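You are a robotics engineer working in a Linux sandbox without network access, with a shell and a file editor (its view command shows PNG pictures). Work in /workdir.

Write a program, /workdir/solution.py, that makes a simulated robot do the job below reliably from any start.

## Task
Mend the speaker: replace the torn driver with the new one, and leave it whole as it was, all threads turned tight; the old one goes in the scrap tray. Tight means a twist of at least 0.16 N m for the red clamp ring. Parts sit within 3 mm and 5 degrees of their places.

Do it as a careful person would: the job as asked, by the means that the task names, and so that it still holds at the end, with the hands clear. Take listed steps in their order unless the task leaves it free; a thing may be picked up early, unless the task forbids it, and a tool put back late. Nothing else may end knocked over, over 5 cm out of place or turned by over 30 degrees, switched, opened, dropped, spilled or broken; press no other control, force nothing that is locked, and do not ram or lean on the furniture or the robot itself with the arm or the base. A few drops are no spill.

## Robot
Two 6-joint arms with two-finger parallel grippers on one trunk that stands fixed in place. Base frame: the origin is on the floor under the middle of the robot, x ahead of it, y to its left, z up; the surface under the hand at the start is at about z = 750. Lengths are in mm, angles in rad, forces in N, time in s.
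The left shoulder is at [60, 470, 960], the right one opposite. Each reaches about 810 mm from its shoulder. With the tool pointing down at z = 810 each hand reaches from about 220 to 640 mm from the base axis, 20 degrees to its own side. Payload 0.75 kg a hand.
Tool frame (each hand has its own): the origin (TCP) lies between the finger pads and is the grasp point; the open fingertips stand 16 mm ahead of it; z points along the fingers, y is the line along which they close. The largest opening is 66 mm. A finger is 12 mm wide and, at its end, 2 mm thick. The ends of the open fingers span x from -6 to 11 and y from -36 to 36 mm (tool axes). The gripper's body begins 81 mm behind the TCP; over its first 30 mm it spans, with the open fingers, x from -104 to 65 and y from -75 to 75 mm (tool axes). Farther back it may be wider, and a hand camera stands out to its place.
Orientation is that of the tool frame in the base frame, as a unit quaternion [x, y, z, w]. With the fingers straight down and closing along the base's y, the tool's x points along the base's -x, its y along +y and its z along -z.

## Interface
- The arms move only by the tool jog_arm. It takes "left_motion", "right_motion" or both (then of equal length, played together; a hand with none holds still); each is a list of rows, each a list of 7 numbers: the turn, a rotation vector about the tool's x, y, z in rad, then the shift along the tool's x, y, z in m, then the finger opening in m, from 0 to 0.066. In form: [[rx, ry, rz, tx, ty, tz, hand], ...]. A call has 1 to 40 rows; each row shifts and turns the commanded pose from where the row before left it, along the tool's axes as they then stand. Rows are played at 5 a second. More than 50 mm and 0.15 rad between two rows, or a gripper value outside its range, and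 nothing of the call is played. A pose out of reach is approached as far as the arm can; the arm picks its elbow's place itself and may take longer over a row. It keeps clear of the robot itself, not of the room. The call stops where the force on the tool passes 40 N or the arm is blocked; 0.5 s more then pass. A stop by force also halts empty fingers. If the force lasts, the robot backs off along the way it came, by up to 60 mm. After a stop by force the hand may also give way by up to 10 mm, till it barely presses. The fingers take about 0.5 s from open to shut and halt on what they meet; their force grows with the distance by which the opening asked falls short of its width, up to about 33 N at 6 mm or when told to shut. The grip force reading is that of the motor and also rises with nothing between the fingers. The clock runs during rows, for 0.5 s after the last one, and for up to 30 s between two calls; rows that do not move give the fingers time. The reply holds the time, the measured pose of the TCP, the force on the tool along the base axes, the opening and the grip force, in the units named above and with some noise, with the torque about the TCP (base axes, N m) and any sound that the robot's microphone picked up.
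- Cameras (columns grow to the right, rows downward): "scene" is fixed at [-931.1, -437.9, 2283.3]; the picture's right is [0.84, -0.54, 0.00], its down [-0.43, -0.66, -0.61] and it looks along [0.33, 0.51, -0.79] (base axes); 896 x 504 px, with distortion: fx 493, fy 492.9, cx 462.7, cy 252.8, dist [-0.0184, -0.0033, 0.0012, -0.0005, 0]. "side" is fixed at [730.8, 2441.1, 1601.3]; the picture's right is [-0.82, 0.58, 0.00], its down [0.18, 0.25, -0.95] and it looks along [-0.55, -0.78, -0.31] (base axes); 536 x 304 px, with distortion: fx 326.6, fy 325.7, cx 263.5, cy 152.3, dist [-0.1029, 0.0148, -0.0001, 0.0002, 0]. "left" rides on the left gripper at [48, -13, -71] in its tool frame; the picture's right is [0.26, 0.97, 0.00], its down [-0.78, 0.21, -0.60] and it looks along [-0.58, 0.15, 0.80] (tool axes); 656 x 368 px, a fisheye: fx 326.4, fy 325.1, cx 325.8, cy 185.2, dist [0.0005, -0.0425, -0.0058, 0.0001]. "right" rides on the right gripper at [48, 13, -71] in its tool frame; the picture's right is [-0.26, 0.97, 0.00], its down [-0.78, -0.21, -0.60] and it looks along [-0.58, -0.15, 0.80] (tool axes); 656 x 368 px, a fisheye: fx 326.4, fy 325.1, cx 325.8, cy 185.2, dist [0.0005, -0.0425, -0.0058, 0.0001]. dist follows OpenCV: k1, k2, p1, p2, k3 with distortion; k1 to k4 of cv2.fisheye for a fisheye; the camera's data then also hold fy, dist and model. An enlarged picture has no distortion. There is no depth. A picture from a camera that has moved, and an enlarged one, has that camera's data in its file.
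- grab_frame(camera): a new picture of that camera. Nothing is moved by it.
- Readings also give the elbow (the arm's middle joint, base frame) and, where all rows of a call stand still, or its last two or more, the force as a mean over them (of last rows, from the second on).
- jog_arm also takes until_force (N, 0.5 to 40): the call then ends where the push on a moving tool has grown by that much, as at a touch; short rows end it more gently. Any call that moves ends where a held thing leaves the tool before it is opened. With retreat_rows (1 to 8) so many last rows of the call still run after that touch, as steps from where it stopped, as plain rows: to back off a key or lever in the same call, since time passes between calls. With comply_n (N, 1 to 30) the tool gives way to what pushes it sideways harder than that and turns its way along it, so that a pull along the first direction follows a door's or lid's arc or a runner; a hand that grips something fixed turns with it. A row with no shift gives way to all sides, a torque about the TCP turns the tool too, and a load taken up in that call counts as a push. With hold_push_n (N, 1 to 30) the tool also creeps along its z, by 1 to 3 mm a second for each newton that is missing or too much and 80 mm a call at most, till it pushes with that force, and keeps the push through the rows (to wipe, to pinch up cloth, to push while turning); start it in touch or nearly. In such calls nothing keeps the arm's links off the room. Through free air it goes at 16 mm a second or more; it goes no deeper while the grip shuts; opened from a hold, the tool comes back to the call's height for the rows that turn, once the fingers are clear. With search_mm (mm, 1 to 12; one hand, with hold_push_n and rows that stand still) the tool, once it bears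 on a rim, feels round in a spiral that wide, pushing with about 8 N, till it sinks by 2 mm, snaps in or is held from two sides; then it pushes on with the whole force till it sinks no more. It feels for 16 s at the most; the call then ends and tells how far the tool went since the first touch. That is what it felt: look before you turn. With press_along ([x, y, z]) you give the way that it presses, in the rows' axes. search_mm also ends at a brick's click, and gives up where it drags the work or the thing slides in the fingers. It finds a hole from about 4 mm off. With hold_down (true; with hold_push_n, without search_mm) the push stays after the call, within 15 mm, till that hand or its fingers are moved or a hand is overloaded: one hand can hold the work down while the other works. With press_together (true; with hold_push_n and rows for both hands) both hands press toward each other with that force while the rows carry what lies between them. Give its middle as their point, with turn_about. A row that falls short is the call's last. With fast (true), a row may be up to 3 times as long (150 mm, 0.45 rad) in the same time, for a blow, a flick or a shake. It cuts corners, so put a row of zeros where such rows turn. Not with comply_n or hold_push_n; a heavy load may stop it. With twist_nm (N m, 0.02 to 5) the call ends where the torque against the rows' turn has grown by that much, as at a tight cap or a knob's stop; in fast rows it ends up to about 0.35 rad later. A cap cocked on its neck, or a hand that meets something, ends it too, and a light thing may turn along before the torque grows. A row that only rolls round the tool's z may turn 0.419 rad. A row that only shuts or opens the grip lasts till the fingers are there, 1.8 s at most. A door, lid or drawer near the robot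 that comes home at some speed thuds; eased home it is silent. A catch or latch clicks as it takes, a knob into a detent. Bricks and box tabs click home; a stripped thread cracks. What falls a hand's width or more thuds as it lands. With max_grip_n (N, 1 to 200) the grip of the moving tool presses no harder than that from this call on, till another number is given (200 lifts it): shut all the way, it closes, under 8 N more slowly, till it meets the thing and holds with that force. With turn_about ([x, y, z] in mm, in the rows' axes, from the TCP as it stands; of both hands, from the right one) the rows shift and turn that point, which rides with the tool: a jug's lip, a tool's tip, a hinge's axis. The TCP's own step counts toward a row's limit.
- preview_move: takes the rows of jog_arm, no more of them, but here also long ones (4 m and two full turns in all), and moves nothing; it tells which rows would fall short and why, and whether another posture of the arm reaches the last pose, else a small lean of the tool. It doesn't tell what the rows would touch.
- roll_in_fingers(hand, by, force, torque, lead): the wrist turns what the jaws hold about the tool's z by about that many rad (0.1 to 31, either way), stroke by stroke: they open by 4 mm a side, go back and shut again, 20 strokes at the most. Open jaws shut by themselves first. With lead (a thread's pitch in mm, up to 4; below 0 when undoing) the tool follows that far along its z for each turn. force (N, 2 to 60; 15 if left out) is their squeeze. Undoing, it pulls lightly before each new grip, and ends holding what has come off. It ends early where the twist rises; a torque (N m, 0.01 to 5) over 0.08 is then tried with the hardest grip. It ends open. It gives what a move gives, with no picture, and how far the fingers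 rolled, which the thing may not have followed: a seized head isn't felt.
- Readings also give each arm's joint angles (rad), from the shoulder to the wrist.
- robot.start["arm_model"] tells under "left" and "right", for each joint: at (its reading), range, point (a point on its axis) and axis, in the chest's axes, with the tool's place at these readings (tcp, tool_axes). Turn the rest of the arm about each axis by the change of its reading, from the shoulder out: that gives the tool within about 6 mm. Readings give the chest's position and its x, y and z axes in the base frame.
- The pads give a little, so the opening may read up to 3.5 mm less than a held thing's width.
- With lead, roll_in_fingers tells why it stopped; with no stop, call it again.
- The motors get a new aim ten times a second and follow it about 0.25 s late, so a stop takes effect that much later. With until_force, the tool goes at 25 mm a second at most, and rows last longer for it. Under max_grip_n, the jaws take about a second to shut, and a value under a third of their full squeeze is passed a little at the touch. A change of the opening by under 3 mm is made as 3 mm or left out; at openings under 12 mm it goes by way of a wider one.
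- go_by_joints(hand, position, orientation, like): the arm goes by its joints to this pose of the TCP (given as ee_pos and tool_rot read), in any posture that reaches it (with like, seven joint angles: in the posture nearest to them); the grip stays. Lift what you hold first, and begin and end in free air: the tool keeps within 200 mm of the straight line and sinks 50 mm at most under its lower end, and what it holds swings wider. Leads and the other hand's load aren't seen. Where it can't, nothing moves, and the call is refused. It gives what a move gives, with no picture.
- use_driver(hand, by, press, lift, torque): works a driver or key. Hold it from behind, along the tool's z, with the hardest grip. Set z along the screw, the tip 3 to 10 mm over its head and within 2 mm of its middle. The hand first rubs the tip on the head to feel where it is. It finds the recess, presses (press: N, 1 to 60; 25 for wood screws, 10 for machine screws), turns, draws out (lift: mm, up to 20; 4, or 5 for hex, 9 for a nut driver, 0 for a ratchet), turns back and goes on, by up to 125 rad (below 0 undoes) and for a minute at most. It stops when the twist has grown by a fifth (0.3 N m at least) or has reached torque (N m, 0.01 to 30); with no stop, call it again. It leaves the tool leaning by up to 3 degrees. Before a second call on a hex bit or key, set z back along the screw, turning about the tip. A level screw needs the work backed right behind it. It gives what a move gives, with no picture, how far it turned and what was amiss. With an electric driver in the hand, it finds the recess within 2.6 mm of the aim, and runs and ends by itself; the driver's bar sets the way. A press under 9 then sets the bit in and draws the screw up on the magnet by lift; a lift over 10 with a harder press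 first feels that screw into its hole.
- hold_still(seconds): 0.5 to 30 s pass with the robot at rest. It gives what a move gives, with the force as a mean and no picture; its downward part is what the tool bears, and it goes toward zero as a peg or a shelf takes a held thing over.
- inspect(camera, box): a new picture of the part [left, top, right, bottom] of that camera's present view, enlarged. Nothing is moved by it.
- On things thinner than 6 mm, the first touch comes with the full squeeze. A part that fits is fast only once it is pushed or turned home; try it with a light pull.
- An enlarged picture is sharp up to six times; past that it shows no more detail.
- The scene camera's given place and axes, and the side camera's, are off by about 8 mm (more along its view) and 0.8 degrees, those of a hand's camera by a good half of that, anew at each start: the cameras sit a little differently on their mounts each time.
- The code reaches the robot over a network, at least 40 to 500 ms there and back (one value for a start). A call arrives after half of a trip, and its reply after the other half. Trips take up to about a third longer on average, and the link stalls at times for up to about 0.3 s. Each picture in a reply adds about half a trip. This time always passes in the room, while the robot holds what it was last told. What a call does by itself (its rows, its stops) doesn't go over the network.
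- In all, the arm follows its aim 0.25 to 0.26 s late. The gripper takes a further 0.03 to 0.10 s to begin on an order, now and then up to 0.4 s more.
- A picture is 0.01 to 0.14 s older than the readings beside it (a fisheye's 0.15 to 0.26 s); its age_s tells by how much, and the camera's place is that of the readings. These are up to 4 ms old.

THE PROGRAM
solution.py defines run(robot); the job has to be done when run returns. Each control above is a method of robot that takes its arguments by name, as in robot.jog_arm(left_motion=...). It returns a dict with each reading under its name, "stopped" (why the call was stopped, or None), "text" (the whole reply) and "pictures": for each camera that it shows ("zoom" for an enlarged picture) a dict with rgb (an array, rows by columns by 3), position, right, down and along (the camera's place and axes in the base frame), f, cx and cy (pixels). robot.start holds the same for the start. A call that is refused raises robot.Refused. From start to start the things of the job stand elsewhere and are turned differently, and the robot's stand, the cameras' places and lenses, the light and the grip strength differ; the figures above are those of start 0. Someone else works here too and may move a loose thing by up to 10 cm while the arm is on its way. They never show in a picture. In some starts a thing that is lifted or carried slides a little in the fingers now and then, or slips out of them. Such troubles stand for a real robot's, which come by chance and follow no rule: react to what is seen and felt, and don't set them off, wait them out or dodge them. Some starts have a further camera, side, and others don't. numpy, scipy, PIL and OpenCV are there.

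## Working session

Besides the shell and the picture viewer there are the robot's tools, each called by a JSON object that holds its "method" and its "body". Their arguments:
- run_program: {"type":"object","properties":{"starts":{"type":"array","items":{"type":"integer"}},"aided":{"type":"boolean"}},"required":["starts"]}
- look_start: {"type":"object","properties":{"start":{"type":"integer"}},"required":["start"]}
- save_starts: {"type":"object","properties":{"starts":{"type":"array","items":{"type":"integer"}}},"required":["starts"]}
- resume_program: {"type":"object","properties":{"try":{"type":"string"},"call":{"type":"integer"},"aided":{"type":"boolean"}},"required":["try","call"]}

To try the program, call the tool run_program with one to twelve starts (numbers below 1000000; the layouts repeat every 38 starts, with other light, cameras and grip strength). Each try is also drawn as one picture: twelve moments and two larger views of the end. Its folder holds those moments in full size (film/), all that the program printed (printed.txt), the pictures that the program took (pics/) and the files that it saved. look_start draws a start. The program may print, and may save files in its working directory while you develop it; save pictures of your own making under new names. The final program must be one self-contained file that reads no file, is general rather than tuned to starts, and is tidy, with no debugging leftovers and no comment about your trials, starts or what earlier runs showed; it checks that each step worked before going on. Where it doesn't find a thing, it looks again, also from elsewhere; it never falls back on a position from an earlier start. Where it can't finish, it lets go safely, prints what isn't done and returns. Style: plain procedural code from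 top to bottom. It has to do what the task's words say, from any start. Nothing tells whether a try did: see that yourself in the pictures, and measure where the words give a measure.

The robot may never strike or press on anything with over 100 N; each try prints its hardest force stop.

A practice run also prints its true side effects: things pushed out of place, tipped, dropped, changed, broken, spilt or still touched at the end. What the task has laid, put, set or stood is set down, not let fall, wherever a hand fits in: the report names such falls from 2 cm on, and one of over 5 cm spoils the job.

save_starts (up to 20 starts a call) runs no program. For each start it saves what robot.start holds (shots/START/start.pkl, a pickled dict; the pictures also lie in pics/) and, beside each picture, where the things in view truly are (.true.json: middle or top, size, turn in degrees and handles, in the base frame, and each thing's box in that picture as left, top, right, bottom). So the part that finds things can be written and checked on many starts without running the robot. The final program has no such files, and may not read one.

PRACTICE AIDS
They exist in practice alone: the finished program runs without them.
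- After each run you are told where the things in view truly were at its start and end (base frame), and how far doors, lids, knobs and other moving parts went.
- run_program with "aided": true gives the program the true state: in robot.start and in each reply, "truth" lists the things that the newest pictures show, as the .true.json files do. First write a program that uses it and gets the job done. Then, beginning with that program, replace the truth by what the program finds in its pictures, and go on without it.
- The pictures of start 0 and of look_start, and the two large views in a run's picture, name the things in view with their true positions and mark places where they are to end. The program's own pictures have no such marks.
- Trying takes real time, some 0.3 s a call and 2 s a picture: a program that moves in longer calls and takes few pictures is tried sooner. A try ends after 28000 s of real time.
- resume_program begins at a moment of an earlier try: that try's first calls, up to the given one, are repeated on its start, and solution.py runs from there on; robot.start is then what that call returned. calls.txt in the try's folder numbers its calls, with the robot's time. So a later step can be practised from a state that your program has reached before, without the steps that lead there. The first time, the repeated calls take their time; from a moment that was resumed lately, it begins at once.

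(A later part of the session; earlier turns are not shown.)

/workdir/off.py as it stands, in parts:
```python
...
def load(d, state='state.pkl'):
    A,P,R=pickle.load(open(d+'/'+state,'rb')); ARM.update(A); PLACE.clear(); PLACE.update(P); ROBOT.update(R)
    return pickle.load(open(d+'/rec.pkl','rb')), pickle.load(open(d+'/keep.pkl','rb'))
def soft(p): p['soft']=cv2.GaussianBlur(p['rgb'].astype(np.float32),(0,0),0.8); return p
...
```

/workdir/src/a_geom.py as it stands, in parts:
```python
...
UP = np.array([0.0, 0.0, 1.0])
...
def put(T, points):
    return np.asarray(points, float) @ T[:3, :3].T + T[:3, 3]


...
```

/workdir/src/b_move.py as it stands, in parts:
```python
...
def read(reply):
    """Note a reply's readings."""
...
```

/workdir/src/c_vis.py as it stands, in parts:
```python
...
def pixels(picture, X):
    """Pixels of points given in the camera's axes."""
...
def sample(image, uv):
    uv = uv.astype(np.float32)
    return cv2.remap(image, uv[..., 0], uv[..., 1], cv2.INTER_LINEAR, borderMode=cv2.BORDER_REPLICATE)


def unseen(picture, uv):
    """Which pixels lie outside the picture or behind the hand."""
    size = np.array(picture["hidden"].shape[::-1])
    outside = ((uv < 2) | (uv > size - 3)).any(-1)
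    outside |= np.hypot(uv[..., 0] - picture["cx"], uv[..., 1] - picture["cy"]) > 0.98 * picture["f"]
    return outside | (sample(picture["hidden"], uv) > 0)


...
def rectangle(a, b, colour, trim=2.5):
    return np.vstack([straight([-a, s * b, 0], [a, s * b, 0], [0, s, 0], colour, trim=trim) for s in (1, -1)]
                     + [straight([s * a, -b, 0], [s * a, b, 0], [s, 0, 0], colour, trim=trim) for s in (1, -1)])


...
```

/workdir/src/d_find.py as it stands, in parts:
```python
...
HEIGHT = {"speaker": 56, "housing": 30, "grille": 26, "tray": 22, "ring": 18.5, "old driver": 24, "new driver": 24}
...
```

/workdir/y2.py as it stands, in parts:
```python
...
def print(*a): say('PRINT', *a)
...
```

```bash
cd /workdir && cat src/d_find.py
```

```text
# ---------------------------------------------------------------- the things

HALF = {"speaker": (60, 30), "housing": (60, 30), "grille": (60, 30), "tray": (50, 40),
        "ring": (23, 23), "old driver": (18, 18), "new driver": (18, 18)}
HEIGHT = {"speaker": 56, "housing": 30, "grille": 26, "tray": 22, "ring": 18.5, "old driver": 24, "new driver": 24}
WIDTH = {"speaker": 59.5, "housing": 59.5, "grille": 59, "ring": 44, "old driver": 34.5, "new driver": 34.5}  # as gripped
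ROUND = ("ring", "old driver", "new driver")
BOSS = -22.0                             # the threaded boss lies this far along the housing
SEAT = {"new driver": ("housing", shift(BOSS, 0, 19)),  # what takes a part, and where the part's top lies from its top
        "ring": ("housing", shift(BOSS, 0, 21.5)),
        "grille": ("housing", shift(0, 0, 26)),
        "old driver": ("tray", shift(0, 0, 6))}
AREA = (250, 650, -460, 360)             # the part of the table that is searched: x from, to, y from, to


def seat_of(name):
    host, seat = SEAT[name]
    return PLACE[host] @ seat


def held(hand):
    """The pose of what a hand holds."""
    return where(hand) @ ARM[hand]["grasp"]


def outline(name, viewer):
    """The edges of a thing's top face as they show from a viewer's place."""
    if name == "ring":
        return np.vstack([circle(22.8, (-1, 1, 0)), circle(15.8, (1, -1, 0))])
    if name in ROUND:
        near = np.linalg.norm(viewer) < 215
        return np.vstack([circle(17.95 if near else 12.5, (-1, 0, 0)), circle(15.9, (0.33, 0.33, 0.33))])
    if name == "tray":
        return rectangle(50, 40, (-1, 0, 0), trim=8)
    edges = rectangle(60, 30, (-1, 0, 0))
    if name == "housing":
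        facing = ((viewer - edges[:, :3]) * edges[:, 6:9]).sum(1) > 0
        edges[:, 9:] = np.where(facing[:, None], (-0.7, -0.3, 0), (-1, 1, 0))
        rays = (viewer - edges[:, :3]) / max(viewer[2], 30)
        passes = [np.hypot(*(edges[:, :2] + z * rays[:, :2] - [BOSS, 0]).T) for z in (10, 22)]
        edges = edges[np.minimum(*passes) > 24]
    return edges


def corners(name):
    """Points round a thing's top and foot."""
    a, b = HALF[name]
    rim = circle(a, UP, 16)[:, :3] if name in ROUND else rectangle(a, b, UP, trim=0)[::4, :3]
    rim = rim if name in ROUND else np.vstack([rim, [[x, y, 0] for x in (a, -a) for y in (b, -b)]])
    return np.vstack([rim, rim - HEIGHT[name] * UP])


def tint(picture, pose, radius, z=0.0):
    """The median colour on a circle about a thing's axis."""
    uv = pixels(picture, put(pose, circle(radius, UP, 24)[:, :3] + z * UP))
    return np.median(sample(picture["soft"], uv[None])[0], axis=0) + 1


def right_colour(picture, name, pose):
    if name == "ring":
        red, green, blue = tint(picture, pose, 19.3)
        return red > 1.6 * max(green, blue)
    if name in ROUND:
        cone, surround, rim = tint(picture, pose, 9, -2), tint(picture, pose, 14.5), tint(picture, pose, 17)
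        yellow = cone[2] / cone[0] < 0.5 * rim[2] / rim[0]
        return cone[0] > 1.2 * surround[0] and yellow == (name == "new driver")
    red, green, blue = tint(picture, pose, 22)
    return red > 1.5 * blue if name == "tray" else name == "housing" or 0.65 * green < red < 1.8 * blue


def proposals(picture, name, z):
    """The likeliest poses of a thing whose top lies at this height, anywhere in a picture."""
    grid = np.mgrid[AREA[0]:AREA[1]:2, AREA[2]:AREA[3]:2, z:z + 1][..., 0].transpose(1, 2, 0)
    uv = pixels(picture, put(inv(eye(picture)), grid.reshape(-1, 3))).reshape(*grid.shape[:2], 2)
    dx, dy = np.gradient(sample(picture["soft"], uv), axis=(0, 1))
    blur = 0.6 if name in ROUND else 1.2
    cos, sin, total = [cv2.GaussianBlur(a.sum(2), (0, 0), blur) for a in (dx * dx - dy * dy, 2 * dx * dy, dx * dx + dy * dy)]
    weight = (~unseen(picture, uv) / (total + 20)).astype(np.float32)
    edges = outline(name, 1000 * UP)
    yaws = [0.0] if name in ROUND else np.arange(-np.pi, 0, np.pi / 45)
    scores = []
    for yaw in yaws:
        cells = tuple(np.round(put(upright(0, 0, 0, yaw), edges[:, :3])[:, :2] / 2 + 35).astype(int).T)
        angle = 2 * (np.arctan2(edges[:, 7], edges[:, 6]) + yaw)
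        score = 0
        for field, values in ((cos, np.cos(angle)), (sin, np.sin(angle))):
            kernel = np.zeros((71, 71), np.float32)
            np.add.at(kernel, cells, values / len(edges))
            score = score + cv2.filter2D(field * weight, -1, kernel, borderType=cv2.BORDER_CONSTANT)
        scores.append(score)
    best, turn = np.max(scores, axis=0), np.argmax(scores, axis=0)
    peaks = np.argwhere((best == cv2.dilate(best, np.ones((5, 5)))) & (best > 0.15))
    peaks = sorted(peaks, key=lambda p: -best[tuple(p)])[:8]
    return [upright(*grid[i, j], yaws[turn[i, j]]) for i, j in peaks]


def match(picture, name, guess, doubt):
    """Fit a thing near a guessed pose. The result's "place" is its pose in the base frame."""
    camera = eye(picture)
    reaches = (3, 2, 1.2, 0.8) if name in ROUND else (7, 4, 2, 1, 0.7)
    doubt = [*doubt[:5], 1e-4 if name in ROUND else doubt[5]]
    result = fit(picture, inv(camera) @ guess, lambda viewer: outline(name, viewer), reaches, doubt,
                 1.5 if name == "housing" else 2.5)
    result["place"] = camera @ result["pose"]
    if result["shown"] < 0.45 or not right_colour(picture, name, result["pose"]):
        result["match"] = 0.0
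    return result


def detect(picture, name, guess=None, rough=False):
    """Find a standing thing in a picture, near a guess or elsewhere; rough is for an uncalibrated arm."""
    heights = [MAT + HEIGHT[name]]
    if guess is not None and abs(guess[2, 3] - heights[0]) > 10:
        heights.append(guess[2, 3])
    doubt = [20, 20, 20, 0.1, 0.1, 0.1] if rough else [10, 10, 4, 0.008, 0.008, 0.1]

    def tried(start):
        result = match(picture, name, start, doubt)
        place = result["place"]
        twins = [n for n in PLACE if n != name and HALF[n] == HALF[name] and distance(PLACE[n], place) < 15]
        if abs(place[2, 3] - start[2, 3]) > (40 if rough else 10) or tilt_of(place) > 0.2 or twins:
            result["match"] = 0.0
        return result

    results = [] if guess is None else [tried(guess)]
    if not results or results[0]["match"] < 0.8:
        results += [tried(start) for z in heights for start in proposals(picture, name, z)]
    best = max(results, key=lambda r: r["match"] * r["shown"] ** 0.3, default=None)
    if best is None or best["match"] < 0.6:
        return None
    if guess is not None and abs(wrap(yaw_of(best["place"]) - yaw_of(guess))) > np.pi / 2:
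        best["pose"], best["place"] = [best[key] @ upright(0, 0, 0, np.pi) for key in ("pose", "place")]
    return best


def see(hand, name, picture=None):
    """Take a picture from where the hand is and note a standing thing's place. Tells whether it showed."""
    picture = picture or photo(hand)
    arm = ARM[hand]
    if arm["holds"]:
        picture = dict(picture, hidden=picture["hidden"].copy())
        cover(picture, put(inv(arm["mount"]) @ arm["grasp"], corners(arm["holds"])))
    result = detect(picture, name, PLACE.get(name))
    if result:
        PLACE[name] = level(result["place"])
    return result is not None


def see_held(hand, picture=None):
    """Measure how the held thing sits in the fingers. Tells whether it showed."""
    arm = ARM[hand]
    picture = picture or photo(hand)
    doubt = [6, 1.5, 6, 0.02, 0.02, 0.02]
    best = None
    for dx, dz, tilt in [(0, 0, 0)] + [(x, z, t) for t in (0, -0.2, 0.2) for z in (0, 4) for x in (0, -4, 4)]:
        start = where(hand) @ shift(dx, 0, dz + 14) @ frame(rot([0, tilt, 0])) @ shift(0, 0, -14) @ arm["grasp"]
        result = match(picture, arm["holds"], start, doubt[:1] * 3 + doubt[3:])
        best = result if best is None or result["match"] > best["match"] else best
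        if best["match"] > 0.85:
            break
    if best["match"] > 0.6:
        arm["grasp"] = inv(where(hand)) @ best["place"]
    return best["match"] > 0.6


def viewpoint(hand, name, heading, lean=0.0, away=None):
    """A pose from which the hand's camera has a thing in plain view, leaning as far as the reach asks."""
    away = away or (175 if name in ROUND else 200)
    radial = bearing(hand, PLACE[name])
    for extra in np.arange(0, 0.9, 0.1):
        T = tool((0, 0, 0), heading + max(0, 2 * extra - 0.6) * wrap(radial - heading), lean + extra)
        camera = PLACE[name][:3, 3] - (away + 100 * extra) * T[:3, :3] @ [-0.46, 0.11 * SIDE[hand], 0.88]
        T[:3, 3] = camera - T[:3, :3] @ MOUNT[hand][:3, 3]
        if easy(hand, aloft(T)):
            return aloft(T)
    return None


def look_at(hand, name, heading=None):
    """Go and look at a thing. Tells whether it showed."""
    T = viewpoint(hand, name, bearing(hand, PLACE[name]) if heading is None else heading)
    if T is None:
        return False
    park(OTHER[hand])
    travel(hand, T)
    return see(hand, name)


# Overview poses for the left hand (x, y, z, heading, lean); the right hand's are mirrored.
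OVERVIEWS = [(310, 230, 1060, -0.2, 0), (440, 230, 1040, -0.2, 0), (330, 140, 960, -0.3, 0.1),
             (400, 300, 950, -1.2, 0.2), (300, 260, 950, 0, 0), (450, 180, 940, -0.6, 0)]


def overviews(count=len(OVERVIEWS)):
    """Pictures of the mat from one pose after the other."""
    for first in range(0, count, 2):
        for hand in HANDS:
            if not ARM[hand]["holds"]:
                park(OTHER[hand])
                for x, y, z, heading, lean in OVERVIEWS[first:first + 2]:
                    travel(hand, tool((x, SIDE[hand] * y, z), SIDE[hand] * heading, lean))
                    yield photo(hand)


def locate(name, pictures=(), rough=False):
    """Find a thing anywhere on the mat: in these pictures, else in new ones."""
    results = [detect(picture, name, PLACE.get(name), rough) for picture in pictures]
    results = [result for result in results if result]
    for picture in () if results else overviews():
        results = [result for result in [detect(picture, name, PLACE.get(name), rough)] if result]
        if results:
            break
    if not results:
        raise RuntimeError("the %s is nowhere to be seen" % name)
    place = level(max(results, key=lambda r: r["match"] * r["shown"] / np.linalg.norm(r["pose"][:3, 3]))["place"])
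    PLACE[name] = raised(place, MAT + HEIGHT[name] - place[2, 3]) if rough else place


def calibrate(hand):
    """Look at the closed speaker from several sides to learn the arm's faults. Gives the pictures."""
    pictures, spot = [], None
    views = [(0, 0.1, 240), (0.9, 0.1, 200), (-0.9, 0.1, 200), (0, 0.35, 190), (-0.4, -0.1, 170), (0.4, 0.2, 260)]
    park(OTHER[hand])
    for turn, lean, away in 2 * views:
        T = viewpoint(hand, "speaker", bearing(hand, PLACE["speaker"]) + turn, lean, away)
        if T is None:
            continue
        travel(hand, T)
        picture = photo(hand)
        result = detect(picture, "speaker", PLACE["speaker"], rough=True)
        if result is None:
            locate("speaker", rough=True)
            continue
        if spot is None or distance(result["place"], spot_pose(spot)) > 8 + 12 / len(pictures):
            spot = np.r_[result["place"][:2, 3], yaw_of(result["place"])]
        add_sighting(picture, result, spot)
        adjust()
        PLACE["speaker"] = spot_pose(spot)
        pictures.append(picture)
        if sum(sight["spot"] is spot for sight in ROBOT["sightings"]) == 5:
            return pictures
    raise RuntimeError("the %s camera cannot make out the speaker" % hand)


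def survey():
    """Calibrate both arms, find the things and map the bare mat."""
    for hand in HANDS:
        find_mount(develop(ROBOT["lens"][hand], hand, fingers=False))
    pictures = list(overviews(2))
    locate("speaker", pictures, rough=True)
    for hand in HANDS[::-1]:
        pictures += calibrate(hand)
    first, last = [[s["spot"] for s in ROBOT["sightings"] if s["hand"] == hand][-1] for hand in HANDS[::-1]]
    if distance(spot_pose(first), spot_pose(last)) < 30 and abs(wrap(first[2] - last[2])) < 0.08:
        for sight in ROBOT["sightings"]:
            sight["spot"] = last if sight["spot"] is first else sight["spot"]
        adjust()
    PLACE["speaker"] = spot_pose(last)
    locate("new driver", pictures[:4])
    locate("tray", pictures[:4])
    map_mat(pictures)
```

```bash
cd /workdir && cat src/e_plan.py src/f_job.py
```

```text
# ---------------------------------------------------------------- planning

CELLS = np.mgrid[AREA[0]:AREA[1]:4, AREA[2]:AREA[3]:4, MAT:MAT + 1][..., 0].transpose(1, 2, 0)
LEANS = (0.0, 0.3, 0.6)
DEPTH = {"speaker": 35, "housing": 10, "grille": 13, "ring": 11, "old driver": 6.5, "new driver": 6.5}  # of the fingertips
OPENING = {"speaker": 66, "housing": 66, "grille": 66, "ring": 60, "old driver": 54, "new driver": 54}


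def footprint(name, T, margin):
    """The map's cells under a thing."""
    x, y = np.abs(put(inv(T), CELLS)[..., :2]).transpose(2, 0, 1)
    a, b = HALF[name]
    return np.hypot(x, y) < a + margin if name in ROUND else np.hypot(np.maximum(x - a, 0), np.maximum(y - b, 0)) < margin


def map_mat(pictures):
    """Note where the teal mat showed bare, or is covered only by a known thing."""
    seen, teal = np.zeros((2, *CELLS.shape[:2]))
    for picture in pictures:
        uv = pixels(picture, put(inv(eye(picture)), CELLS.reshape(-1, 3))).reshape(*CELLS.shape[:2], 2)
        red, green, blue = sample(picture["soft"], uv).transpose(2, 0, 1)
        shows = ~unseen(picture, uv)
        seen += shows
        teal += shows & (green > 1.3 * red + 4) & (blue > 1.1 * red + 4)
    bare = teal > 0.25 * seen
    for name, T in PLACE.items():
        bare |= footprint(name, T, 8)
    ROBOT["bare"] = cv2.morphologyEx(bare.astype(np.uint8), cv2.MORPH_CLOSE, np.ones((2, 2))) > 0


def relief(*ignored):
    """How high things stand above the mat, cell by cell; what is not bare mat counts as a low obstacle."""
    heights = np.where(ROBOT["bare"], 0.0, 10.0)
    for name, T in PLACE.items():
        if name not in ignored:
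            top = T[2, 3] - MAT + (22 if name == "housing" else 0)
            heights = np.maximum(heights, footprint(name, T, 2) * top)
    return cv2.dilate(heights, np.ones((3, 3)))


def height_under(heights, points):
    cells = np.clip(np.round((points[..., :2] - CELLS[0, 0, :2]) / 4).astype(int), 0, np.array(heights.shape) - 1)
    return heights[cells[..., 0], cells[..., 1]]


def hand_points(opening):
    """Points on the parts of the hand that come lowest, in the tool's axes."""
    half, points = opening / 2, []
    for a, b in (((-3, half, 16), (-12, half + 3, -14)), ((10, half, 16), (14, half + 3, -14)),
                 ((-3, half + 3, 16), (-33, half + 35, -55)), ((10, half + 3, 16), (28, half + 35, -55)),
                 ((55, 0, -74), (55, 24, -74)), ((65, 0, -88), (65, 24, -88)), ((25, 0, -81), (25, 75, -81))):
        points += list(np.linspace(a, b, 8))
    return np.vstack([points, np.multiply(points, [1, -1, 1])])


def workable(hand, T, opening, heights):
    """Whether the hand can come down to this pose from above without meeting anything."""
    if not (easy(hand, T) and easy(hand, aloft(T))):
        return False
    points = put(T, hand_points(opening))
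    return (points[:, 2] > MAT + height_under(heights, points) + 2).all()


def grasp_pose(name, T, turn, lean, along=0.0, depth=None):
    """The tool's pose that has the fingertips at the sides of a thing; turn is from its long axis."""
    tips = put(T, [along, 0, -(depth or DEPTH[name])])
    return tool(tips, yaw_of(T) + turn, lean) @ shift(0 if name == "ring" else -3, 0, -16)


def turns(hand, name, T):
    """The ways round in which a hand may take a thing, the handiest first."""
    ahead = bearing(hand, T) - yaw_of(T)
    if name in ROUND:
        return [ahead + extra for extra in (0, 0.4, -0.4, 0.8, -0.8, 1.2, -1.2)]
    return sorted((turn for turn in (0, np.pi) if abs(wrap(turn - ahead)) < 2.4), key=lambda turn: abs(wrap(turn - ahead)))


def on_mat(name, T):
    return T[2, 3] < MAT + HEIGHT[name] + 3.5


def ways_to_take(hand, name, T, lean, heights):
    """The turns at which a hand can take or leave a thing at this pose; a seat has room round it."""
    return [turn for turn in turns(hand, name, T)
            if workable(hand, grasp_pose(name, T, turn, lean), OPENING[name], heights * on_mat(name, T))]


def direct_leg(name, source, target, leans, heights):
    """How one hand brings a thing from source to target: (hand, lean, turn, target), or None."""
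    for lean in leans:
        for hand in sorted(HANDS, key=lambda hand: stretch(hand, tool(target[:3, 3], 0))):
            ends = ways_to_take(hand, name, target, lean, heights)
            for turn in ways_to_take(hand, name, source, lean, heights) if ends else ():
                if name in ROUND:
                    return hand, lean, turn, target @ upright(0, 0, 0, ends[0] - turn)
                if turn in ends:
                    return hand, lean, turn, target
    return None


def scatter(T):
    """Where a thing may come to stand that is set down at this pose."""
    return (shift(x, y, 0) @ T @ upright(0, 0, 0, turn) for x, y, turn in ((4, 4, 0.04), (4, -4, -0.04), (-3, 0, 0)))


def next_leg(name, target, leans):
    """The first leg of a thing's way to a target, and whether it is the last; else it ends on the bare mat."""
    source, heights = PLACE[name], relief(name)
    first_leans = LEANS if on_mat(name, source) else LEANS[:1]
    leg = direct_leg(name, source, target, [lean for lean in leans if lean in first_leans], heights)
    if leg:
        return leg, True
    for spot in free_spots(name, between(source, target, 0.5)):
        if all(direct_leg(name, T, target, leans, heights) for T in scatter(spot)):
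            leg = direct_leg(name, source, spot, first_leans, heights)
            if leg:
                return leg, False
    raise RuntimeError("no hand can bring the %s to its place" % name)


def free_spots(name, near):
    """Poses at which a thing can stand on bare mat: the roomy ones first, and of these the nearest."""
    room = cv2.distanceTransform((relief(name) == 0).astype(np.uint8), cv2.DIST_L2, 5) * 4
    middles = CELLS[:80:3, ::3].reshape(-1, 3)
    a, b = HALF[name]
    core = corners(name) * [1 - 8 / a, 1 - 8 / b, 0]
    core = np.vstack([core, core / 2])
    spots = []
    for swivel in [0] if name in ROUND else np.arange(-1.2, 1.21, 0.15):
        yaw = yaw_of(near) + swivel
        margin = height_under(room, middles[:, None] + put(upright(0, 0, 0, yaw), core)).min(1) - 8
        cost = np.linalg.norm(middles[:, :2] - near[:2, 3], axis=1) + 70 * abs(swivel) + 6 * np.maximum(0, 25 - margin)
        spots += [(c, x, y, yaw) for c, (x, y, _) in zip(cost[margin > 6], middles[margin > 6])]
    for _, x, y, yaw in sorted(spots):
        yield upright(x, y, MAT + HEIGHT[name], yaw)


def worker_for(speaker, spare=0):
    """The hand that best reaches the boss and the middle of a speaker from straight above, or None."""
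    def strain(hand):
        return max(stretch(hand, tool((*put(speaker, [x, 0, 0])[:2], TRAVEL), 0)) for x in (0, BOSS))

    hand = min(HANDS, key=strain)
    return hand if strain(hand) < REACH - spare else None


def pull_poses(speaker, puller):
    """Both hands lean apart along the speaker: one on the grille, the other below it on the housing."""
    end = SIDE[puller] * np.sign(speaker[1, 0])
    turn = np.pi * (end > 0)
    return {puller: grasp_pose("speaker", speaker, turn, 0.8, 2 * end, 12),
            OTHER[puller]: grasp_pose("speaker", speaker, turn + np.pi, 0.85, -12 * end, 40)}


def puller_for(speaker, heights):
    """The hand that pulls the grille off a speaker at this pose, or None if the job cannot be done there."""
    worker = worker_for(speaker, 10)
    for puller in (worker, OTHER[worker]) if worker else ():
        if all(workable(hand, T, 66, heights) for hand, T in pull_poses(speaker, puller).items()):
            return puller
    return None


def work_spot():
    """The nearest pose at which the speaker can be mended, with some allowance for setting it down."""
    heights = relief("speaker")
    for spot in free_spots("speaker", PLACE["speaker"]):
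        if all(puller_for(T, heights) for T in scatter(spot)):
            return spot
    raise RuntimeError("there is no room to work on the speaker")


def spot_aside(hand):
    """Where the hand can leave what it holds; if possible where one leg leads back to the housing."""
    name, grasp, heights = ARM[hand]["holds"], ARM[hand]["grasp"], relief()
    here, fallback = held(hand), None
    for spot in free_spots(name, here):
        if workable(hand, spot @ inv(grasp), OPENING[name], heights):
            fallback = spot if fallback is None else fallback
            if name not in SEAT or all(direct_leg(name, T, seat_of(name), LEANS[:1], heights) for T in scatter(spot)):
                return spot
    if fallback is None:
        raise RuntimeError("there is no room to put the %s down" % name)
    return fallback


# ---------------------------------------------------------------- taking and laying

def has_moved(name, before):
    return distance(before, PLACE[name]) > 15 or abs(wrap(yaw_of(before) - yaw_of(PLACE[name]))) > 0.15


def find(hand, name, heading=None):
    """Look at a thing where it should stand. If it stands elsewhere, the step has to be planned anew."""
    before = PLACE[name]
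    if not look_at(hand, name, heading):
        locate(name)
    if has_moved(name, before):
        raise Mishap("the %s has moved" % name)


def confirm(hand, name, picture=None):
    """Measure a thing anew from where the hand is."""
    before = PLACE[name]
    if not see(hand, name, picture) or has_moved(name, before):
        raise Mishap("the %s is not where it was" % name)


def shut_on(hand, name, goal):
    """Come down round a thing and shut the fingers on it."""
    move(hand, goal, step=4, free=False)
    if where(hand)[2, 3] > goal[2, 3] + 4:
        raise Mishap("the fingers came down on something")
    settle(hand, goal, 0.8)
    if abs(grip(hand, 0) - WIDTH[name]) > 2.5:
        raise Mishap("the fingers missed the %s" % name)


def take(hand, name, turn, lean):
    def goal(above=0):
        return raised(grasp_pose(name, PLACE[name], turn, lean), above)

    ARM[hand]["opening"] = OPENING[name]
    find(hand, name, yaw_of(PLACE[name]) + turn)
    travel(hand, goal(DEPTH[name] + 25))
    confirm(hand, name)
    move(hand, goal(DEPTH[name] + 8), step=6)
    settle(hand, goal(DEPTH[name] + 8), 1.0)
    shut_on(hand, name, goal())
    note_grasp(hand, name)


def note_grasp(hand, name):
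    ARM[hand].update(holds=name, grasp=inv(where(hand)) @ PLACE.pop(name))
    see_held(hand)


def holding_at(hand, T):
    """The tool's pose that has the held thing at this pose."""
    return T @ inv(ARM[hand]["grasp"])


def carry(hand, target):
    """Bring the held thing over a pose, just clear of all that stands on the way."""
    arm, start, heights = ARM[hand], held(hand), relief()
    points = np.vstack([corners(arm["holds"]) * [size, size, 1] for size in (0.4, 0.8, 1.15)]
                       + [put(inv(arm["grasp"]), hand_points(arm["width"]))])
    way = [level(between(start, target, s)) for s in np.linspace(0, 1, int(distance(start, target) / 8) + 2)]
    top = MAT + 9 + max((height_under(heights, put(T, points)) - points[:, 2]).max() for T in way)
    if start[2, 3] < top - 3:
        move(hand, raised(where(hand), top - start[2, 3]), step=5, free=False)
    move(hand, *[holding_at(hand, raised(T, top - T[2, 3])) for T in (way[len(way) // 2], target)], step=15)


def lower(hand, target, entries):
    """Line the held thing up at each of these heights over a pose and set it down. Gives what is left of the way."""
    for entry in entries:
        move(hand, holding_at(hand, raised(target, entry)), step=5)
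        settle(hand, holding_at(hand, raised(target, entry)), 0.5)
    move(hand, holding_at(hand, raised(target, -4)), step=2.5, free=False)
    return held(hand)[2, 3] - target[2, 3]


def let_go(hand):
    arm = ARM[hand]
    name = arm["holds"]
    PLACE[name], arm["holds"] = level(held(hand)), None
    relax(hand)
    grip(hand, OPENING[name])
    move(hand, raised(where(hand), DEPTH[name] + 10), step=4)


def set_down(hand, spot):
    """Stand the held thing on the mat."""
    name = ARM[hand]["holds"]
    carry(hand, spot)
    see_held(hand)
    if lower(hand, spot, [8]) > 5:
        raise Mishap("something lies where the %s was to stand" % name)
    let_go(hand)


def fit_in(hand, above_seat, entries):
    """Bring the held part to its seat and lower it until it lies no more than this much above it."""
    name = ARM[hand]["holds"]
    host, yaw = SEAT[name][0], yaw_of(held(hand))

    def target(above=0):
        seat = raised(seat_of(name), above_seat + above)
        return upright(*seat[:3, 3], yaw) if name in ROUND else seat

    if name in ROUND:
        yaw += bearing(hand, seat_of(name)) - bearing(hand, held(hand))
    carry(hand, target())
    for x, y in ((0, 0), (0, 0), (1, 0), (-1, 0), (0, 1), (0, -1)):
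        picture = photo(hand)
        see_held(hand, picture)
        if name in ROUND:
            confirm(hand, host, picture)
        if lower(hand, shift(x, y, 0) @ target(), entries) < (2.5 if host == "housing" else 7):
            return
        move(hand, holding_at(hand, target(entries[0])), step=4, free=False)
    raise Mishap("the %s does not go in" % name)


def fetch(name, target, leans):
    """Take a thing with a hand that reaches the target, handing it on by way of the mat if need be."""
    for _ in range(4):
        (hand, lean, turn, stop), last = next_leg(name, target(), leans)
        if last and name in SEAT:
            find(hand, SEAT[name][0])
        take(hand, name, turn, lean)
        if last:
            return hand
        set_down(hand, stop)
    raise Mishap("the %s cannot be brought within reach" % name)


def check_seated(hand, name, within):
    """See that a part lies in its seat."""
    picture = photo(hand)
    host = SEAT[name][0]
    if not (see(hand, name, picture) and see(hand, host, picture)):
        find(hand, name)
        find(hand, host)
    miss = PLACE[name][:3, 3] - seat_of(name)[:3, 3]
    if (np.abs(miss) > within).any():
        raise Mishap("the %s does not lie in its place" % name)


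def clear_hands():
    """Put down what the hands hold, open them and take them out of the way."""
    for hand, arm in ARM.items():
        name = arm["holds"]
        if name and arm["width"] < WIDTH[name] - 5:
            PLACE[name], arm["holds"] = level(held(hand)), None
            PLACE[name][2, 3] = MAT + HEIGHT[name]
        if not arm["holds"] and not arm["parked"]:
            relax(hand)
            grip(hand, 66)
            park(hand)
    for hand in HANDS:
        if ARM[hand]["holds"]:
            set_down(hand, spot_aside(hand))
            park(hand)


# ---------------------------------------------------------------- the ring's thread

STROKE = 2.7   # the wrist rolls this far either way
FREE = 4.8     # the ring rests this far above its seat where its thread begins


def regrip_ring(hand, angle):
    """Let go of the ring on the boss, roll to this angle and grip it anew about its middle."""
    arm = ARM[hand]
    if arm["holds"]:
        PLACE["ring"], arm["holds"] = level(held(hand)), None
    relax(hand)
    grip(hand, 55)
    roll(hand, angle, 0.35)
    confirm(hand, "ring")
    T = where(hand)
    goal = grasp_pose("ring", PLACE["ring"], np.arctan2(-T[0, 1], T[1, 1]) - yaw_of(PLACE["ring"]), 0)
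    settle(hand, goal, 0.7)
    if abs(grip(hand, 0) - WIDTH["ring"]) > 2.5:
        raise Mishap("the fingers missed the ring")


def twist(hand):
    """The torque that the wrist's roll bears, beyond its friction."""
    arm = ARM[hand]
    lead = arm["order"][5] - arm["q"][5]
    return abs(lead - np.clip(lead, *arm["play"][5])) * STIFFNESS[5]


def housing_turn(hand):
    """By how much the housing has turned on the mat since it was last seen."""
    before = PLACE["housing"]
    see(hand, "housing")
    return wrap(yaw_of(PLACE["housing"]) - yaw_of(before))


def unscrew(hand):
    """Undo the ring that is in the fingers and lift it off. Pressing down keeps the housing from turning along."""
    regrip_ring(hand, -STROKE)
    for force in (12, 16, 22):
        bear_down(hand, force)
        roll(hand, rolled(hand) + 0.7, 0.07)
        if abs(housing_turn(hand)) < 0.1 and twist(hand) < 0.15:
            break
    else:
        raise Mishap("the ring does not come loose")
    for stroke in range(8):
        if stroke:
            regrip_ring(hand, -STROKE)
        bear_down(hand, 3)
        roll(hand, STROKE, 0.3)
        if stroke >= 3:
            start = where(hand)
            move(hand, raised(start, 7), step=2, free=False)
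            picture, housing = photo(hand), PLACE["housing"]
            PLACE["ring"] = raised(PLACE["ring"], 8)
            if see(hand, "ring", picture) and see(hand, "housing", picture):
                if PLACE["ring"][2, 3] > seat_of("ring")[2, 3] + FREE + 3.5:
                    note_grasp(hand, "ring")
                    move(hand, raised(start, 30), step=4, free=False)
                    roll(hand, 0, 0.3)
                    return
            move(hand, start, step=2, free=False)
            PLACE["ring"], PLACE["housing"] = raised(PLACE["ring"], -7), housing
    raise Mishap("the ring does not come off")


def tighten(hand):
    """Under a firm press, wind the wrist on in small steps. Tells whether the ring took the full twist."""
    bear_down(hand, 14)
    for _ in range(14):
        roll(hand, ARM[hand]["order"][5] * roll_sense(hand) - 0.02, 0.01)
        if twist(hand) > 0.3:
            return True
    return False


def screw_on(hand):
    """Run the ring down its thread and turn it tight."""
    quick = 2.3 * 2 * np.pi
    for stroke in range(10):
        if stroke:
            regrip_ring(hand, STROKE)
        bear_down(hand, 6)
        start = rolled(hand)
        stopped = quick > 0 and roll(hand, max(-STROKE, start - quick), 0.25, twist_nm=0.12)["stopped"]
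        quick -= start - rolled(hand)
        if not stopped and rolled(hand) > 0.1 - STROKE:
            quick = 0
            stopped = roll(hand, -STROKE, 0.05, twist_nm=0.1)["stopped"]
        if stopped and rolled(hand) < 0.2 - STROKE:
            regrip_ring(hand, 0)
        if stopped and tighten(hand):
            return
    raise Mishap("the ring does not get tight")


# ---------------------------------------------------------------- the steps

def shift_speaker(target):
    hand = fetch("speaker", lambda: target, LEANS)
    set_down(hand, target)
    find(hand, "speaker")


def pull_grille():
    """Hold the housing down with one hand, pull the grille off with the other and put it aside."""
    for _ in range(3):
        if not puller_for(PLACE["speaker"], relief("speaker")):
            shift_speaker(work_spot())
    puller = puller_for(PLACE["speaker"], relief("speaker"))
    if not puller:
        raise Mishap("the speaker is not within reach of both hands")
    holder = OTHER[puller]
    find(holder, "speaker")
    for hand, above in ((holder, 48), (puller, 20)):
        ARM[hand]["opening"] = 66
        travel(hand, raised(pull_poses(PLACE["speaker"], puller)[hand] @ shift(0, 0, -70), 25))
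        confirm(hand, "speaker")
        goal = pull_poses(PLACE["speaker"], puller)[hand]
        move(hand, raised(goal, above), step=10)
        settle(hand, raised(goal, above), 1.0)
        shut_on(hand, "speaker", goal)
    speaker, grasp = PLACE["speaker"], inv(where(puller)) @ PLACE["speaker"]
    start = {hand: where(hand) for hand in HANDS}
    for lift in range(4, 37, 4):
        move(puller, raised(start[puller], lift), step=2, free=False)
        rise = {hand: where(hand)[2, 3] - start[hand][2, 3] for hand in HANDS}
        if rise[puller] - rise[holder] > 7:
            break
    if rise[puller] - rise[holder] <= 7 or ARM[puller]["width"] < WIDTH["grille"] - 5:
        raise Mishap("the grille does not come off")
    PLACE["housing"] = raised(PLACE.pop("speaker"), -HEIGHT["grille"])
    ARM[puller].update(holds="grille", grasp=grasp)
    away = start[puller][:3, 2] * [-1, -1, 0]
    up = raised(start[puller], 31)
    move(puller, up, step=4, free=False)
    move(puller, shift(*70 * away / np.linalg.norm(away)) @ up, step=8)
    relax(holder)
    grip(holder, 66)
    move(holder, raised(where(holder), 45), step=5)
    park(holder)
    see_held(puller)
    set_down(puller, spot_aside(puller))


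def remove_ring():
    hand = worker_for(PLACE["housing"])
    find(hand, "housing")
    PLACE["ring"] = seat_of("ring")
    take(hand, "ring", turns(hand, "ring", PLACE["ring"])[0], 0)
    unscrew(hand)
    set_down(hand, spot_aside(hand))
    PLACE["old driver"] = seat_of("new driver")


def scrap_old_driver():
    hand = fetch("old driver", lambda: seat_of("old driver"), LEANS)
    fit_in(hand, 0, [10])
    let_go(hand)
    check_seated(hand, "old driver", (30, 20, 8))


def insert_new_driver():
    hand = fetch("new driver", lambda: seat_of("new driver"), LEANS[:1])
    fit_in(hand, 0, [18])
    let_go(hand)
    check_seated(hand, "new driver", (2, 2, 2.5))


def refit_ring():
    hand = fetch("ring", lambda: seat_of("ring"), LEANS[:1])
    fit_in(hand, FREE, [14])
    screw_on(hand)
    relax(hand)
    ARM[hand]["holds"] = None
    grip(hand, 55)
    move(hand, raised(where(hand), 25), step=4)
    check_seated(hand, "ring", (2, 2, 1.5))


def refit_grille():
    hand = fetch("grille", lambda: seat_of("grille"), LEANS[:1])
    fit_in(hand, 3, [21, 8])
    for force in (10, 20, 28):
        bear_down(hand, force)
    let_go(hand)
    PLACE["speaker"] = PLACE.pop("grille")
    for name in ("housing", "ring", "new driver"):
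        del PLACE[name]
    find(hand, "speaker")


def attempt(step, *arguments):
    for _ in range(6):
        try:
            return step(*arguments)
        except Mishap as mishap:
            print("Once more:", mishap)
            clear_hands()
    raise RuntimeError("it did not work in six attempts")


def run(robot):
    set_up(robot)
    survey()
    home = PLACE["speaker"]
    for step in (pull_grille, remove_ring, scrap_old_driver, insert_new_driver, refit_ring, refit_grille):
        attempt(step)
    if has_moved("speaker", home):
        attempt(shift_speaker, home)
    clear_hands()
```

```bash
cd /workdir && cat dev.py y2.py
```

```text
# ---- development helpers
import pickle, traceback
np.set_printoptions(precision=2, suppress=True, linewidth=200)
LOGF = []; REC = []
def say(*a):
    LOGF.append(' '.join(str(x) for x in a))
def truth(name):
    return ROBOT.get('truth', {}).get(name)
def spy(robot):
    class R:
        Refused = robot.Refused
        start = robot.start
        def __getattr__(s, n):
            def f(**k):
                r = getattr(robot, n)(**k); ROBOT['calls'] = ROBOT.get('calls', 0) + 1
                for t in r.get('truth') or []: ROBOT.setdefault('truth', {})[t['name']] = t
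                if 'left_force' in r: REC.append({'call': ROBOT['calls'], 'n': n, 'order': {h: ARM[h]['order'].copy() for h in HANDS}, **{k: v for k, v in r.items() if k not in ('pictures', 'text')}})
                extra = [l for l in r['text'].split('\n') if not l.startswith(('left', 'right', 'chest', 'time', 'taken')) and 'of its own' not in l]
                if extra or r['stopped']: say('   #%d' % ROBOT['calls'], n, r['stopped'], extra)
                return r
            return f
    return R()
def state(tag, h, goal=None):
    r = ROBOT['reply']; T = where(h); a = ARM[h]
    e = '' if goal is None else 'err %s %s' % (T[:3, 3] - goal[:3, 3], np.degrees(rotvec(T[:3, :3] @ goal[:3, :3].T)))
    say('#%d' % ROBOT.get('calls', 0), tag, h[0], T[:3, 3].round(1), e, 'lead', ((a['order'] - a['q']) * 1000).round().astype(int), 'F', r[h + '_force'], 'T', r[h + '_torque'], 'w', r[h + '_finger_gap'], r[h + '_finger_force'])
def tell(*names):
    for n, t in ROBOT.get('truth', {}).items():
        if any(k in n for k in names): say('      ', n, t.get('centre'), t.get('yaw'), 'tilt', t.get('tilt'), t.get('foot_top_z'), t.get('size'))
def draw(p, res, name, sc=1):
    im = cv2.resize(p['rgb'][:, :, ::-1].copy(), None, fx=sc, fy=sc, interpolation=cv2.INTER_CUBIC)
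    for u in (pixels(p, put(res['pose'], res['outline'][:, :3])) + 0.5) * sc - 0.5:
        if abs(u).max() < 5000: cv2.circle(im, (int(u[0] * 16), int(u[1] * 16)), 10, (0, 255, 255), -1, cv2.LINE_AA, 4)
    cv2.imwrite(name, im)
KEEP = []
def keep(tag, p):
    KEEP.append(dict({k: v for k, v in p.items() if k not in ('soft',)}, tag=tag, eye=eye(p), toolpose=where(p['hand']), mount=ARM[p['hand']]['mount'], width=ARM[p['hand']]['width'], truth=dict(ROBOT.get('truth', {})), call=ROBOT.get('calls')))
    return p
def save_state(name):
    pickle.dump((ARM, PLACE, {k: v for k, v in ROBOT.items() if k not in ('robot', 'reply')}), open(name, 'wb'))
def checkpoint():
    save_state('cp%d.pkl' % ROBOT['calls']); say('CHECKPOINT', ROBOT['calls'])
def restore(robot, path):
    A, P, R = pickle.load(open('/workdir/runs/' + path, 'rb')); ARM.update(A); PLACE.update(P); ROBOT.update(R); ROBOT['robot'] = robot
def wrap_run(job):
    def run(robot):
        try:
            job(spy(robot))
        except Exception:
            __builtins__["print"](traceback.format_exc()[-300:]) if isinstance(__builtins__, dict) else __builtins__.print(traceback.format_exc()[-300:]); say(traceback.format_exc())
        open('log.txt', 'w').write('\n'.join(LOGF) + '\n'); pickle.dump(KEEP, open('keep.pkl', 'wb')); pickle.dump(REC, open('rec.pkl', 'wb')); save_state('state.pkl')
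    return run

TRUE_NAME = {'speaker': 'grey speaker grille', 'grille': 'grey speaker grille', 'housing': 'black speaker housing', 'ring': 'red clamp ring', 'old driver': 'torn driver', 'new driver': 'new driver', 'tray': 'scrap tray'}
def versus(name):
    t = truth(TRUE_NAME[name]); T = PLACE.get(name)
    if t is None or T is None: return ''
    return 'true %s top %s yaw %s tilt %s | err %s %.1f' % (t['centre'], t.get('foot_top_z'), t.get('yaw'), t.get('tilt'), T[:2, 3] - t['centre'][:2], np.degrees(wrap(2 * (yaw_of(T) - np.radians(t.get('yaw') or 0))) / 2))
def trace(fname, show=None):
    f = globals()[fname]
    def g(*a, **k):
        r = f(*a, **k)
        if show: show(r, *a, **k)
        return r
    globals()[fname] = g
def brief(x):
    if isinstance(x, np.ndarray) and x.shape == (4, 4): return '[%.1f %.1f %.1f y%.0f]' % (*x[:3, 3], np.degrees(yaw_of(x)))
    if isinstance(x, dict): return '{}'
    if isinstance(x, (list, tuple)): return '(' + ','.join(brief(y) for y in x[:4]) + ')'
    if isinstance(x, float): return '%.2f' % x
    if isinstance(x, np.ndarray) and x.size > 8: return 'arr'
    return str(x)
DEPTH_ = [0]
def nest(fname):
    f = globals()[fname]
    def g(*a, **k):
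        say('#%d t%.0f' % (ROBOT.get('calls', 0), ROBOT.get('reply', {}).get('time', 0)), '>' * (DEPTH_[0] + 1), fname, *[brief(x) for x in a], *['%s=%s' % (n, brief(v)) for n, v in k.items()]); DEPTH_[0] += 1
        try: r = f(*a, **k)
        finally: DEPTH_[0] -= 1
        if r is not None: say('#%d' % ROBOT.get('calls', 0), '<' * (DEPTH_[0] + 1), fname, '=', brief(r))
        return r
    globals()[fname] = g
trace('photo', lambda r, hand: keep('p', r))
def _d(r, picture, name, guess=None, rough=False):
    if KEEP and np.array_equal(KEEP[-1]['q'], picture['q']): KEEP[-1].setdefault('dets', []).append((name, None if r is None else (r['pose'], r['outline'])))
    say('      detect', name, 'pic', len(KEEP) - 1, None if r is None else '%.2f %.2f %s' % (r['match'], r['shown'], brief(r['place'])), '' if r is None or guess is None else 'moved %s' % gap_between(guess, r['place'])[:3])
trace('detect', _d)
trace('see', lambda r, hand, name, *a, **k: say('      see', name, r, versus(name)))
trace('find_mount', lambda r, p: say('mount', r))
for n in ('survey', 'locate', 'find', 'take', 'carry', 'lower', 'let_go', 'set_down', 'fit_in', 'check_seated', 'clear_hands', 'regrip_ring', 'housing_turn', 'unscrew', 'tighten', 'screw_on', 'shift_speaker', 'pull_grille', 'remove_ring', 'scrap_old_driver', 'insert_new_driver', 'refit_ring', 'refit_grille', 'next_leg', 'spot_aside', 'work_spot'): nest(n)
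trace('settle', lambda r, h, g, w: state('      settled', h, g))
trace('grip', lambda r, h, o: state('      grip %d' % o, h))
trace('bear_down', lambda r, h, f: state('      bear %d' % f, h))
trace('roll', lambda r, h, a, *x, **k: state('      roll %.2f q %.3f tw %.2f' % (a, rolled(h), twist(h)), h))
trace('move', lambda r, h, *g, **k: state('      moved', h, g[-1]))
trace('see_held', lambda r, h, *a: say('      see_held', r, ARM[h]['grasp'][:3, 3], 'tilt %.1f' % np.degrees(tilt_of(held(h))), brief(held(h)), truth(TRUE_NAME[ARM[h]['holds']])))
trace('attempt', lambda r, *a: checkpoint())
trace('survey', lambda r: checkpoint())
def print(*a): say('PRINT', *a)
_run = run
run = wrap_run(_run)
```

```bash
cd /workdir && cat off.py view.py last.sh plan_test.py; ls runs | tail -20; ls runs/020* | head -30
```

```text
import sys, pickle, glob
for f in sorted(glob.glob('/workdir/src/[a-f]_*.py'))+['/workdir/dev.py']: exec(open(f).read())
def load(d, state='state.pkl'):
    A,P,R=pickle.load(open(d+'/'+state,'rb')); ARM.update(A); PLACE.clear(); PLACE.update(P); ROBOT.update(R)
    return pickle.load(open(d+'/rec.pkl','rb')), pickle.load(open(d+'/keep.pkl','rb'))
def soft(p): p['soft']=cv2.GaussianBlur(p['rgb'].astype(np.float32),(0,0),0.8); return p
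def ortho(p,T,xr,yr,z,sc=6):
    "T: thing pose in camera axes"
    xs=np.arange(xr[0],xr[1],1/sc); ys=np.arange(yr[1],yr[0],-1/sc); X,Y=np.meshgrid(xs,ys)
    uv=pixels(p,put(T,np.c_[X.ravel(),Y.ravel(),np.full(X.size,z)])).reshape(*X.shape,2)
    return sample(p['rgb'],uv)
def say(*a): print(*a)
import sys,pickle,cv2,numpy as np
exec(open('/workdir/src/a_geom.py').read()); exec(open('/workdir/src/c_vis.py').read())
d=sys.argv[1]; K=pickle.load(open(d+'/keep.pkl','rb')); cols=int(sys.argv[2]); sc=float(sys.argv[3]); tags=[]
for t in sys.argv[4:]:
    tags+= [str(i) for i in range(int(t.split('-')[0]),int(t.split('-')[1])+1)] if '-' in t else [t]
ims=[]
for i,p in enumerate(K):
    if not tags or p['tag'] in tags or str(i) in tags:
        im=cv2.resize(p['rgb'][:,:,::-1].copy(),None,fx=sc,fy=sc,interpolation=cv2.INTER_CUBIC); cv2.putText(im,'%d %s #%s %s'%(i,p['hand'],p['call'],[(n,r is not None) for n,r in p.get('dets',[])]),(3,14),0,0.45,(0,255,255),1)
        for n,r in p.get('dets',[]):
            if r is not None:
                for u in (pixels(p,put(r[0],r[1][::2,:3]))+0.5)*sc-0.5:
                    if abs(u).max()<5000: cv2.circle(im,(int(u[0]*16),int(u[1]*16)),8,(0,255,0),-1,cv2.LINE_AA,4)
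        ims.append(im)
H=max(i.shape[0] for i in ims); W=max(i.shape[1] for i in ims)
rows=[]
for r in range(0,len(ims),cols):
    h=max(i.shape[0] for i in ims[r:r+cols]); row=np.zeros((h,W*cols,3),np.uint8)
    for k,i in enumerate(ims[r:r+cols]): row[:i.shape[0],k*W:k*W+i.shape[1]]=i
    rows.append(row)
cv2.imwrite('/tmp/m.png',np.vstack(rows))
#!/bin/sh
# prints the newest run folder of a start
ls -d runs/*_start$1 runs/*_start$1_* 2>/dev/null | sort | tail -1
exec(open('/workdir/off.py').read())
import json,time
say=lambda *a:None
for s in range(38):
    st=pickle.load(open('shots/%d/start.pkl'%s,'rb'))
    class R: start=st
    set_up(R)
    tr={}
    for f in glob.glob('shots/%d/pics/*.true.json'%s):
        j=json.load(open(f)); j=j if isinstance(j,list) else j.get('things',j)
        for t in j: tr[t['name']]=t
    if s==0: print(tr.keys(), tr.get('leaflet'), tr['teal kit board'])
    g=lambda n,z: upright(*tr[n]['centre'][:2],z,np.radians(tr[n]['yaw']))
    PLACE.update({'speaker':g('grey speaker grille',813),'new driver':g('new driver',781),'tray':g('scrap tray',779)})
    B=g('teal kit board',757); x,y=np.abs(put(inv(B),CELLS)[...,:2]).transpose(2,0,1)
    ROBOT['bare']=(x<318)&(y<158)&(np.hypot(*(CELLS[...,:2]-B[:2,3]-[-20,160]).transpose(2,0,1))>21)
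    t0=time.time(); S=PLACE['speaker']; out=[brief(S)]
    try:
        if not puller_for(S,relief('speaker')):
            W=work_spot(); leg,last=next_leg('speaker',W,LEANS); out+=['MOVE %.0f %.0f'%(distance(S,W),np.degrees(wrap(yaw_of(W)-yaw_of(S)))),leg[:2],last]; PLACE['speaker']=W
        out+=['puller',puller_for(PLACE['speaker'],relief('speaker')),'worker',worker_for(PLACE['speaker'])]
        H=PLACE['housing']=raised(PLACE.pop('speaker'),-26); PLACE['old driver']=H@DRIVER_SEAT
        for n,T,ls,host in (('old driver',PLACE['tray']@TRAY_SEAT,LEANS,'housing'),('new driver',H@DRIVER_SEAT,LEANS[:1],'housing')):
            for k in range(3):
                leg,last=next_leg(n,T,ls); out+=[n[:3],leg[0][0],leg[1]]; PLACE[n]=leg[3]
                if last: break
    except RuntimeError as e: out+=['ERR',e]
    print(s,*out,'%.1fs'%(time.time()-t0))
008_start1
009_start0
010_start0
011_start0
012_start0
013_start0
014_start0
015_start0
016_start0
016_start12
016_start5
017_start0
017_start12
017_start5
018_start0
019_start22
019_start33
020_start22
020_start33
021_start33
runs/020_start22:
calls.txt
film
film.png
keep.pkl
log.txt
pics
printed.txt
rec.pkl
solution.py
state.pkl

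runs/020_start33:
calls.txt
film
film.png
keep.pkl
log.txt
pics
printed.txt
rec.pkl
solution.py
state.pkl
```

```bash
cd /workdir && cat > /tmp/col.py <<'E'
exec(open('/workdir/off.py').read())
for run in ('018_start0','019_start22','019_start33'):
    rec,K=load('runs/'+run)
    for i,p in enumerate(K):
        for n,r in p.get('dets',[]):
            if r is not None and n in('housing','grille','speaker'):
                soft(p); pose=r[0]
                def col(pts):
                    uv=pixels(p,put(pose,pts)); ok=~unseen(p,uv)
                    return np.median(sample(p['soft'],uv[None])[0][ok],axis=0).round() if ok.any() else None
                inner=rectangle(50,22,UP)[:,:3]; out=rectangle(85,55,UP)[:,:3]-[0,0,HEIGHT[n]]
                print(run,i,n,col(inner),col(out))
E
timeout 200 python3 /tmp/col.py
```

```text
Traceback (most recent call last):
  File "/tmp/col.py", line 12, in <module>
    print(run,i,n,col(inner),col(out))
                  ~~~^^^^^^^
  File "/tmp/col.py", line 10, in col
    return np.median(sample(p['soft'],uv[None])[0][ok],axis=0).round() if ok.any() else None
                     ~~~~~~~~~~~~~~~~~~~~~~~~~~~~~^^^^
IndexError: boolean index did not match indexed array along axis 1; size of axis is 3 but size of corresponding boolean axis is 144
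```

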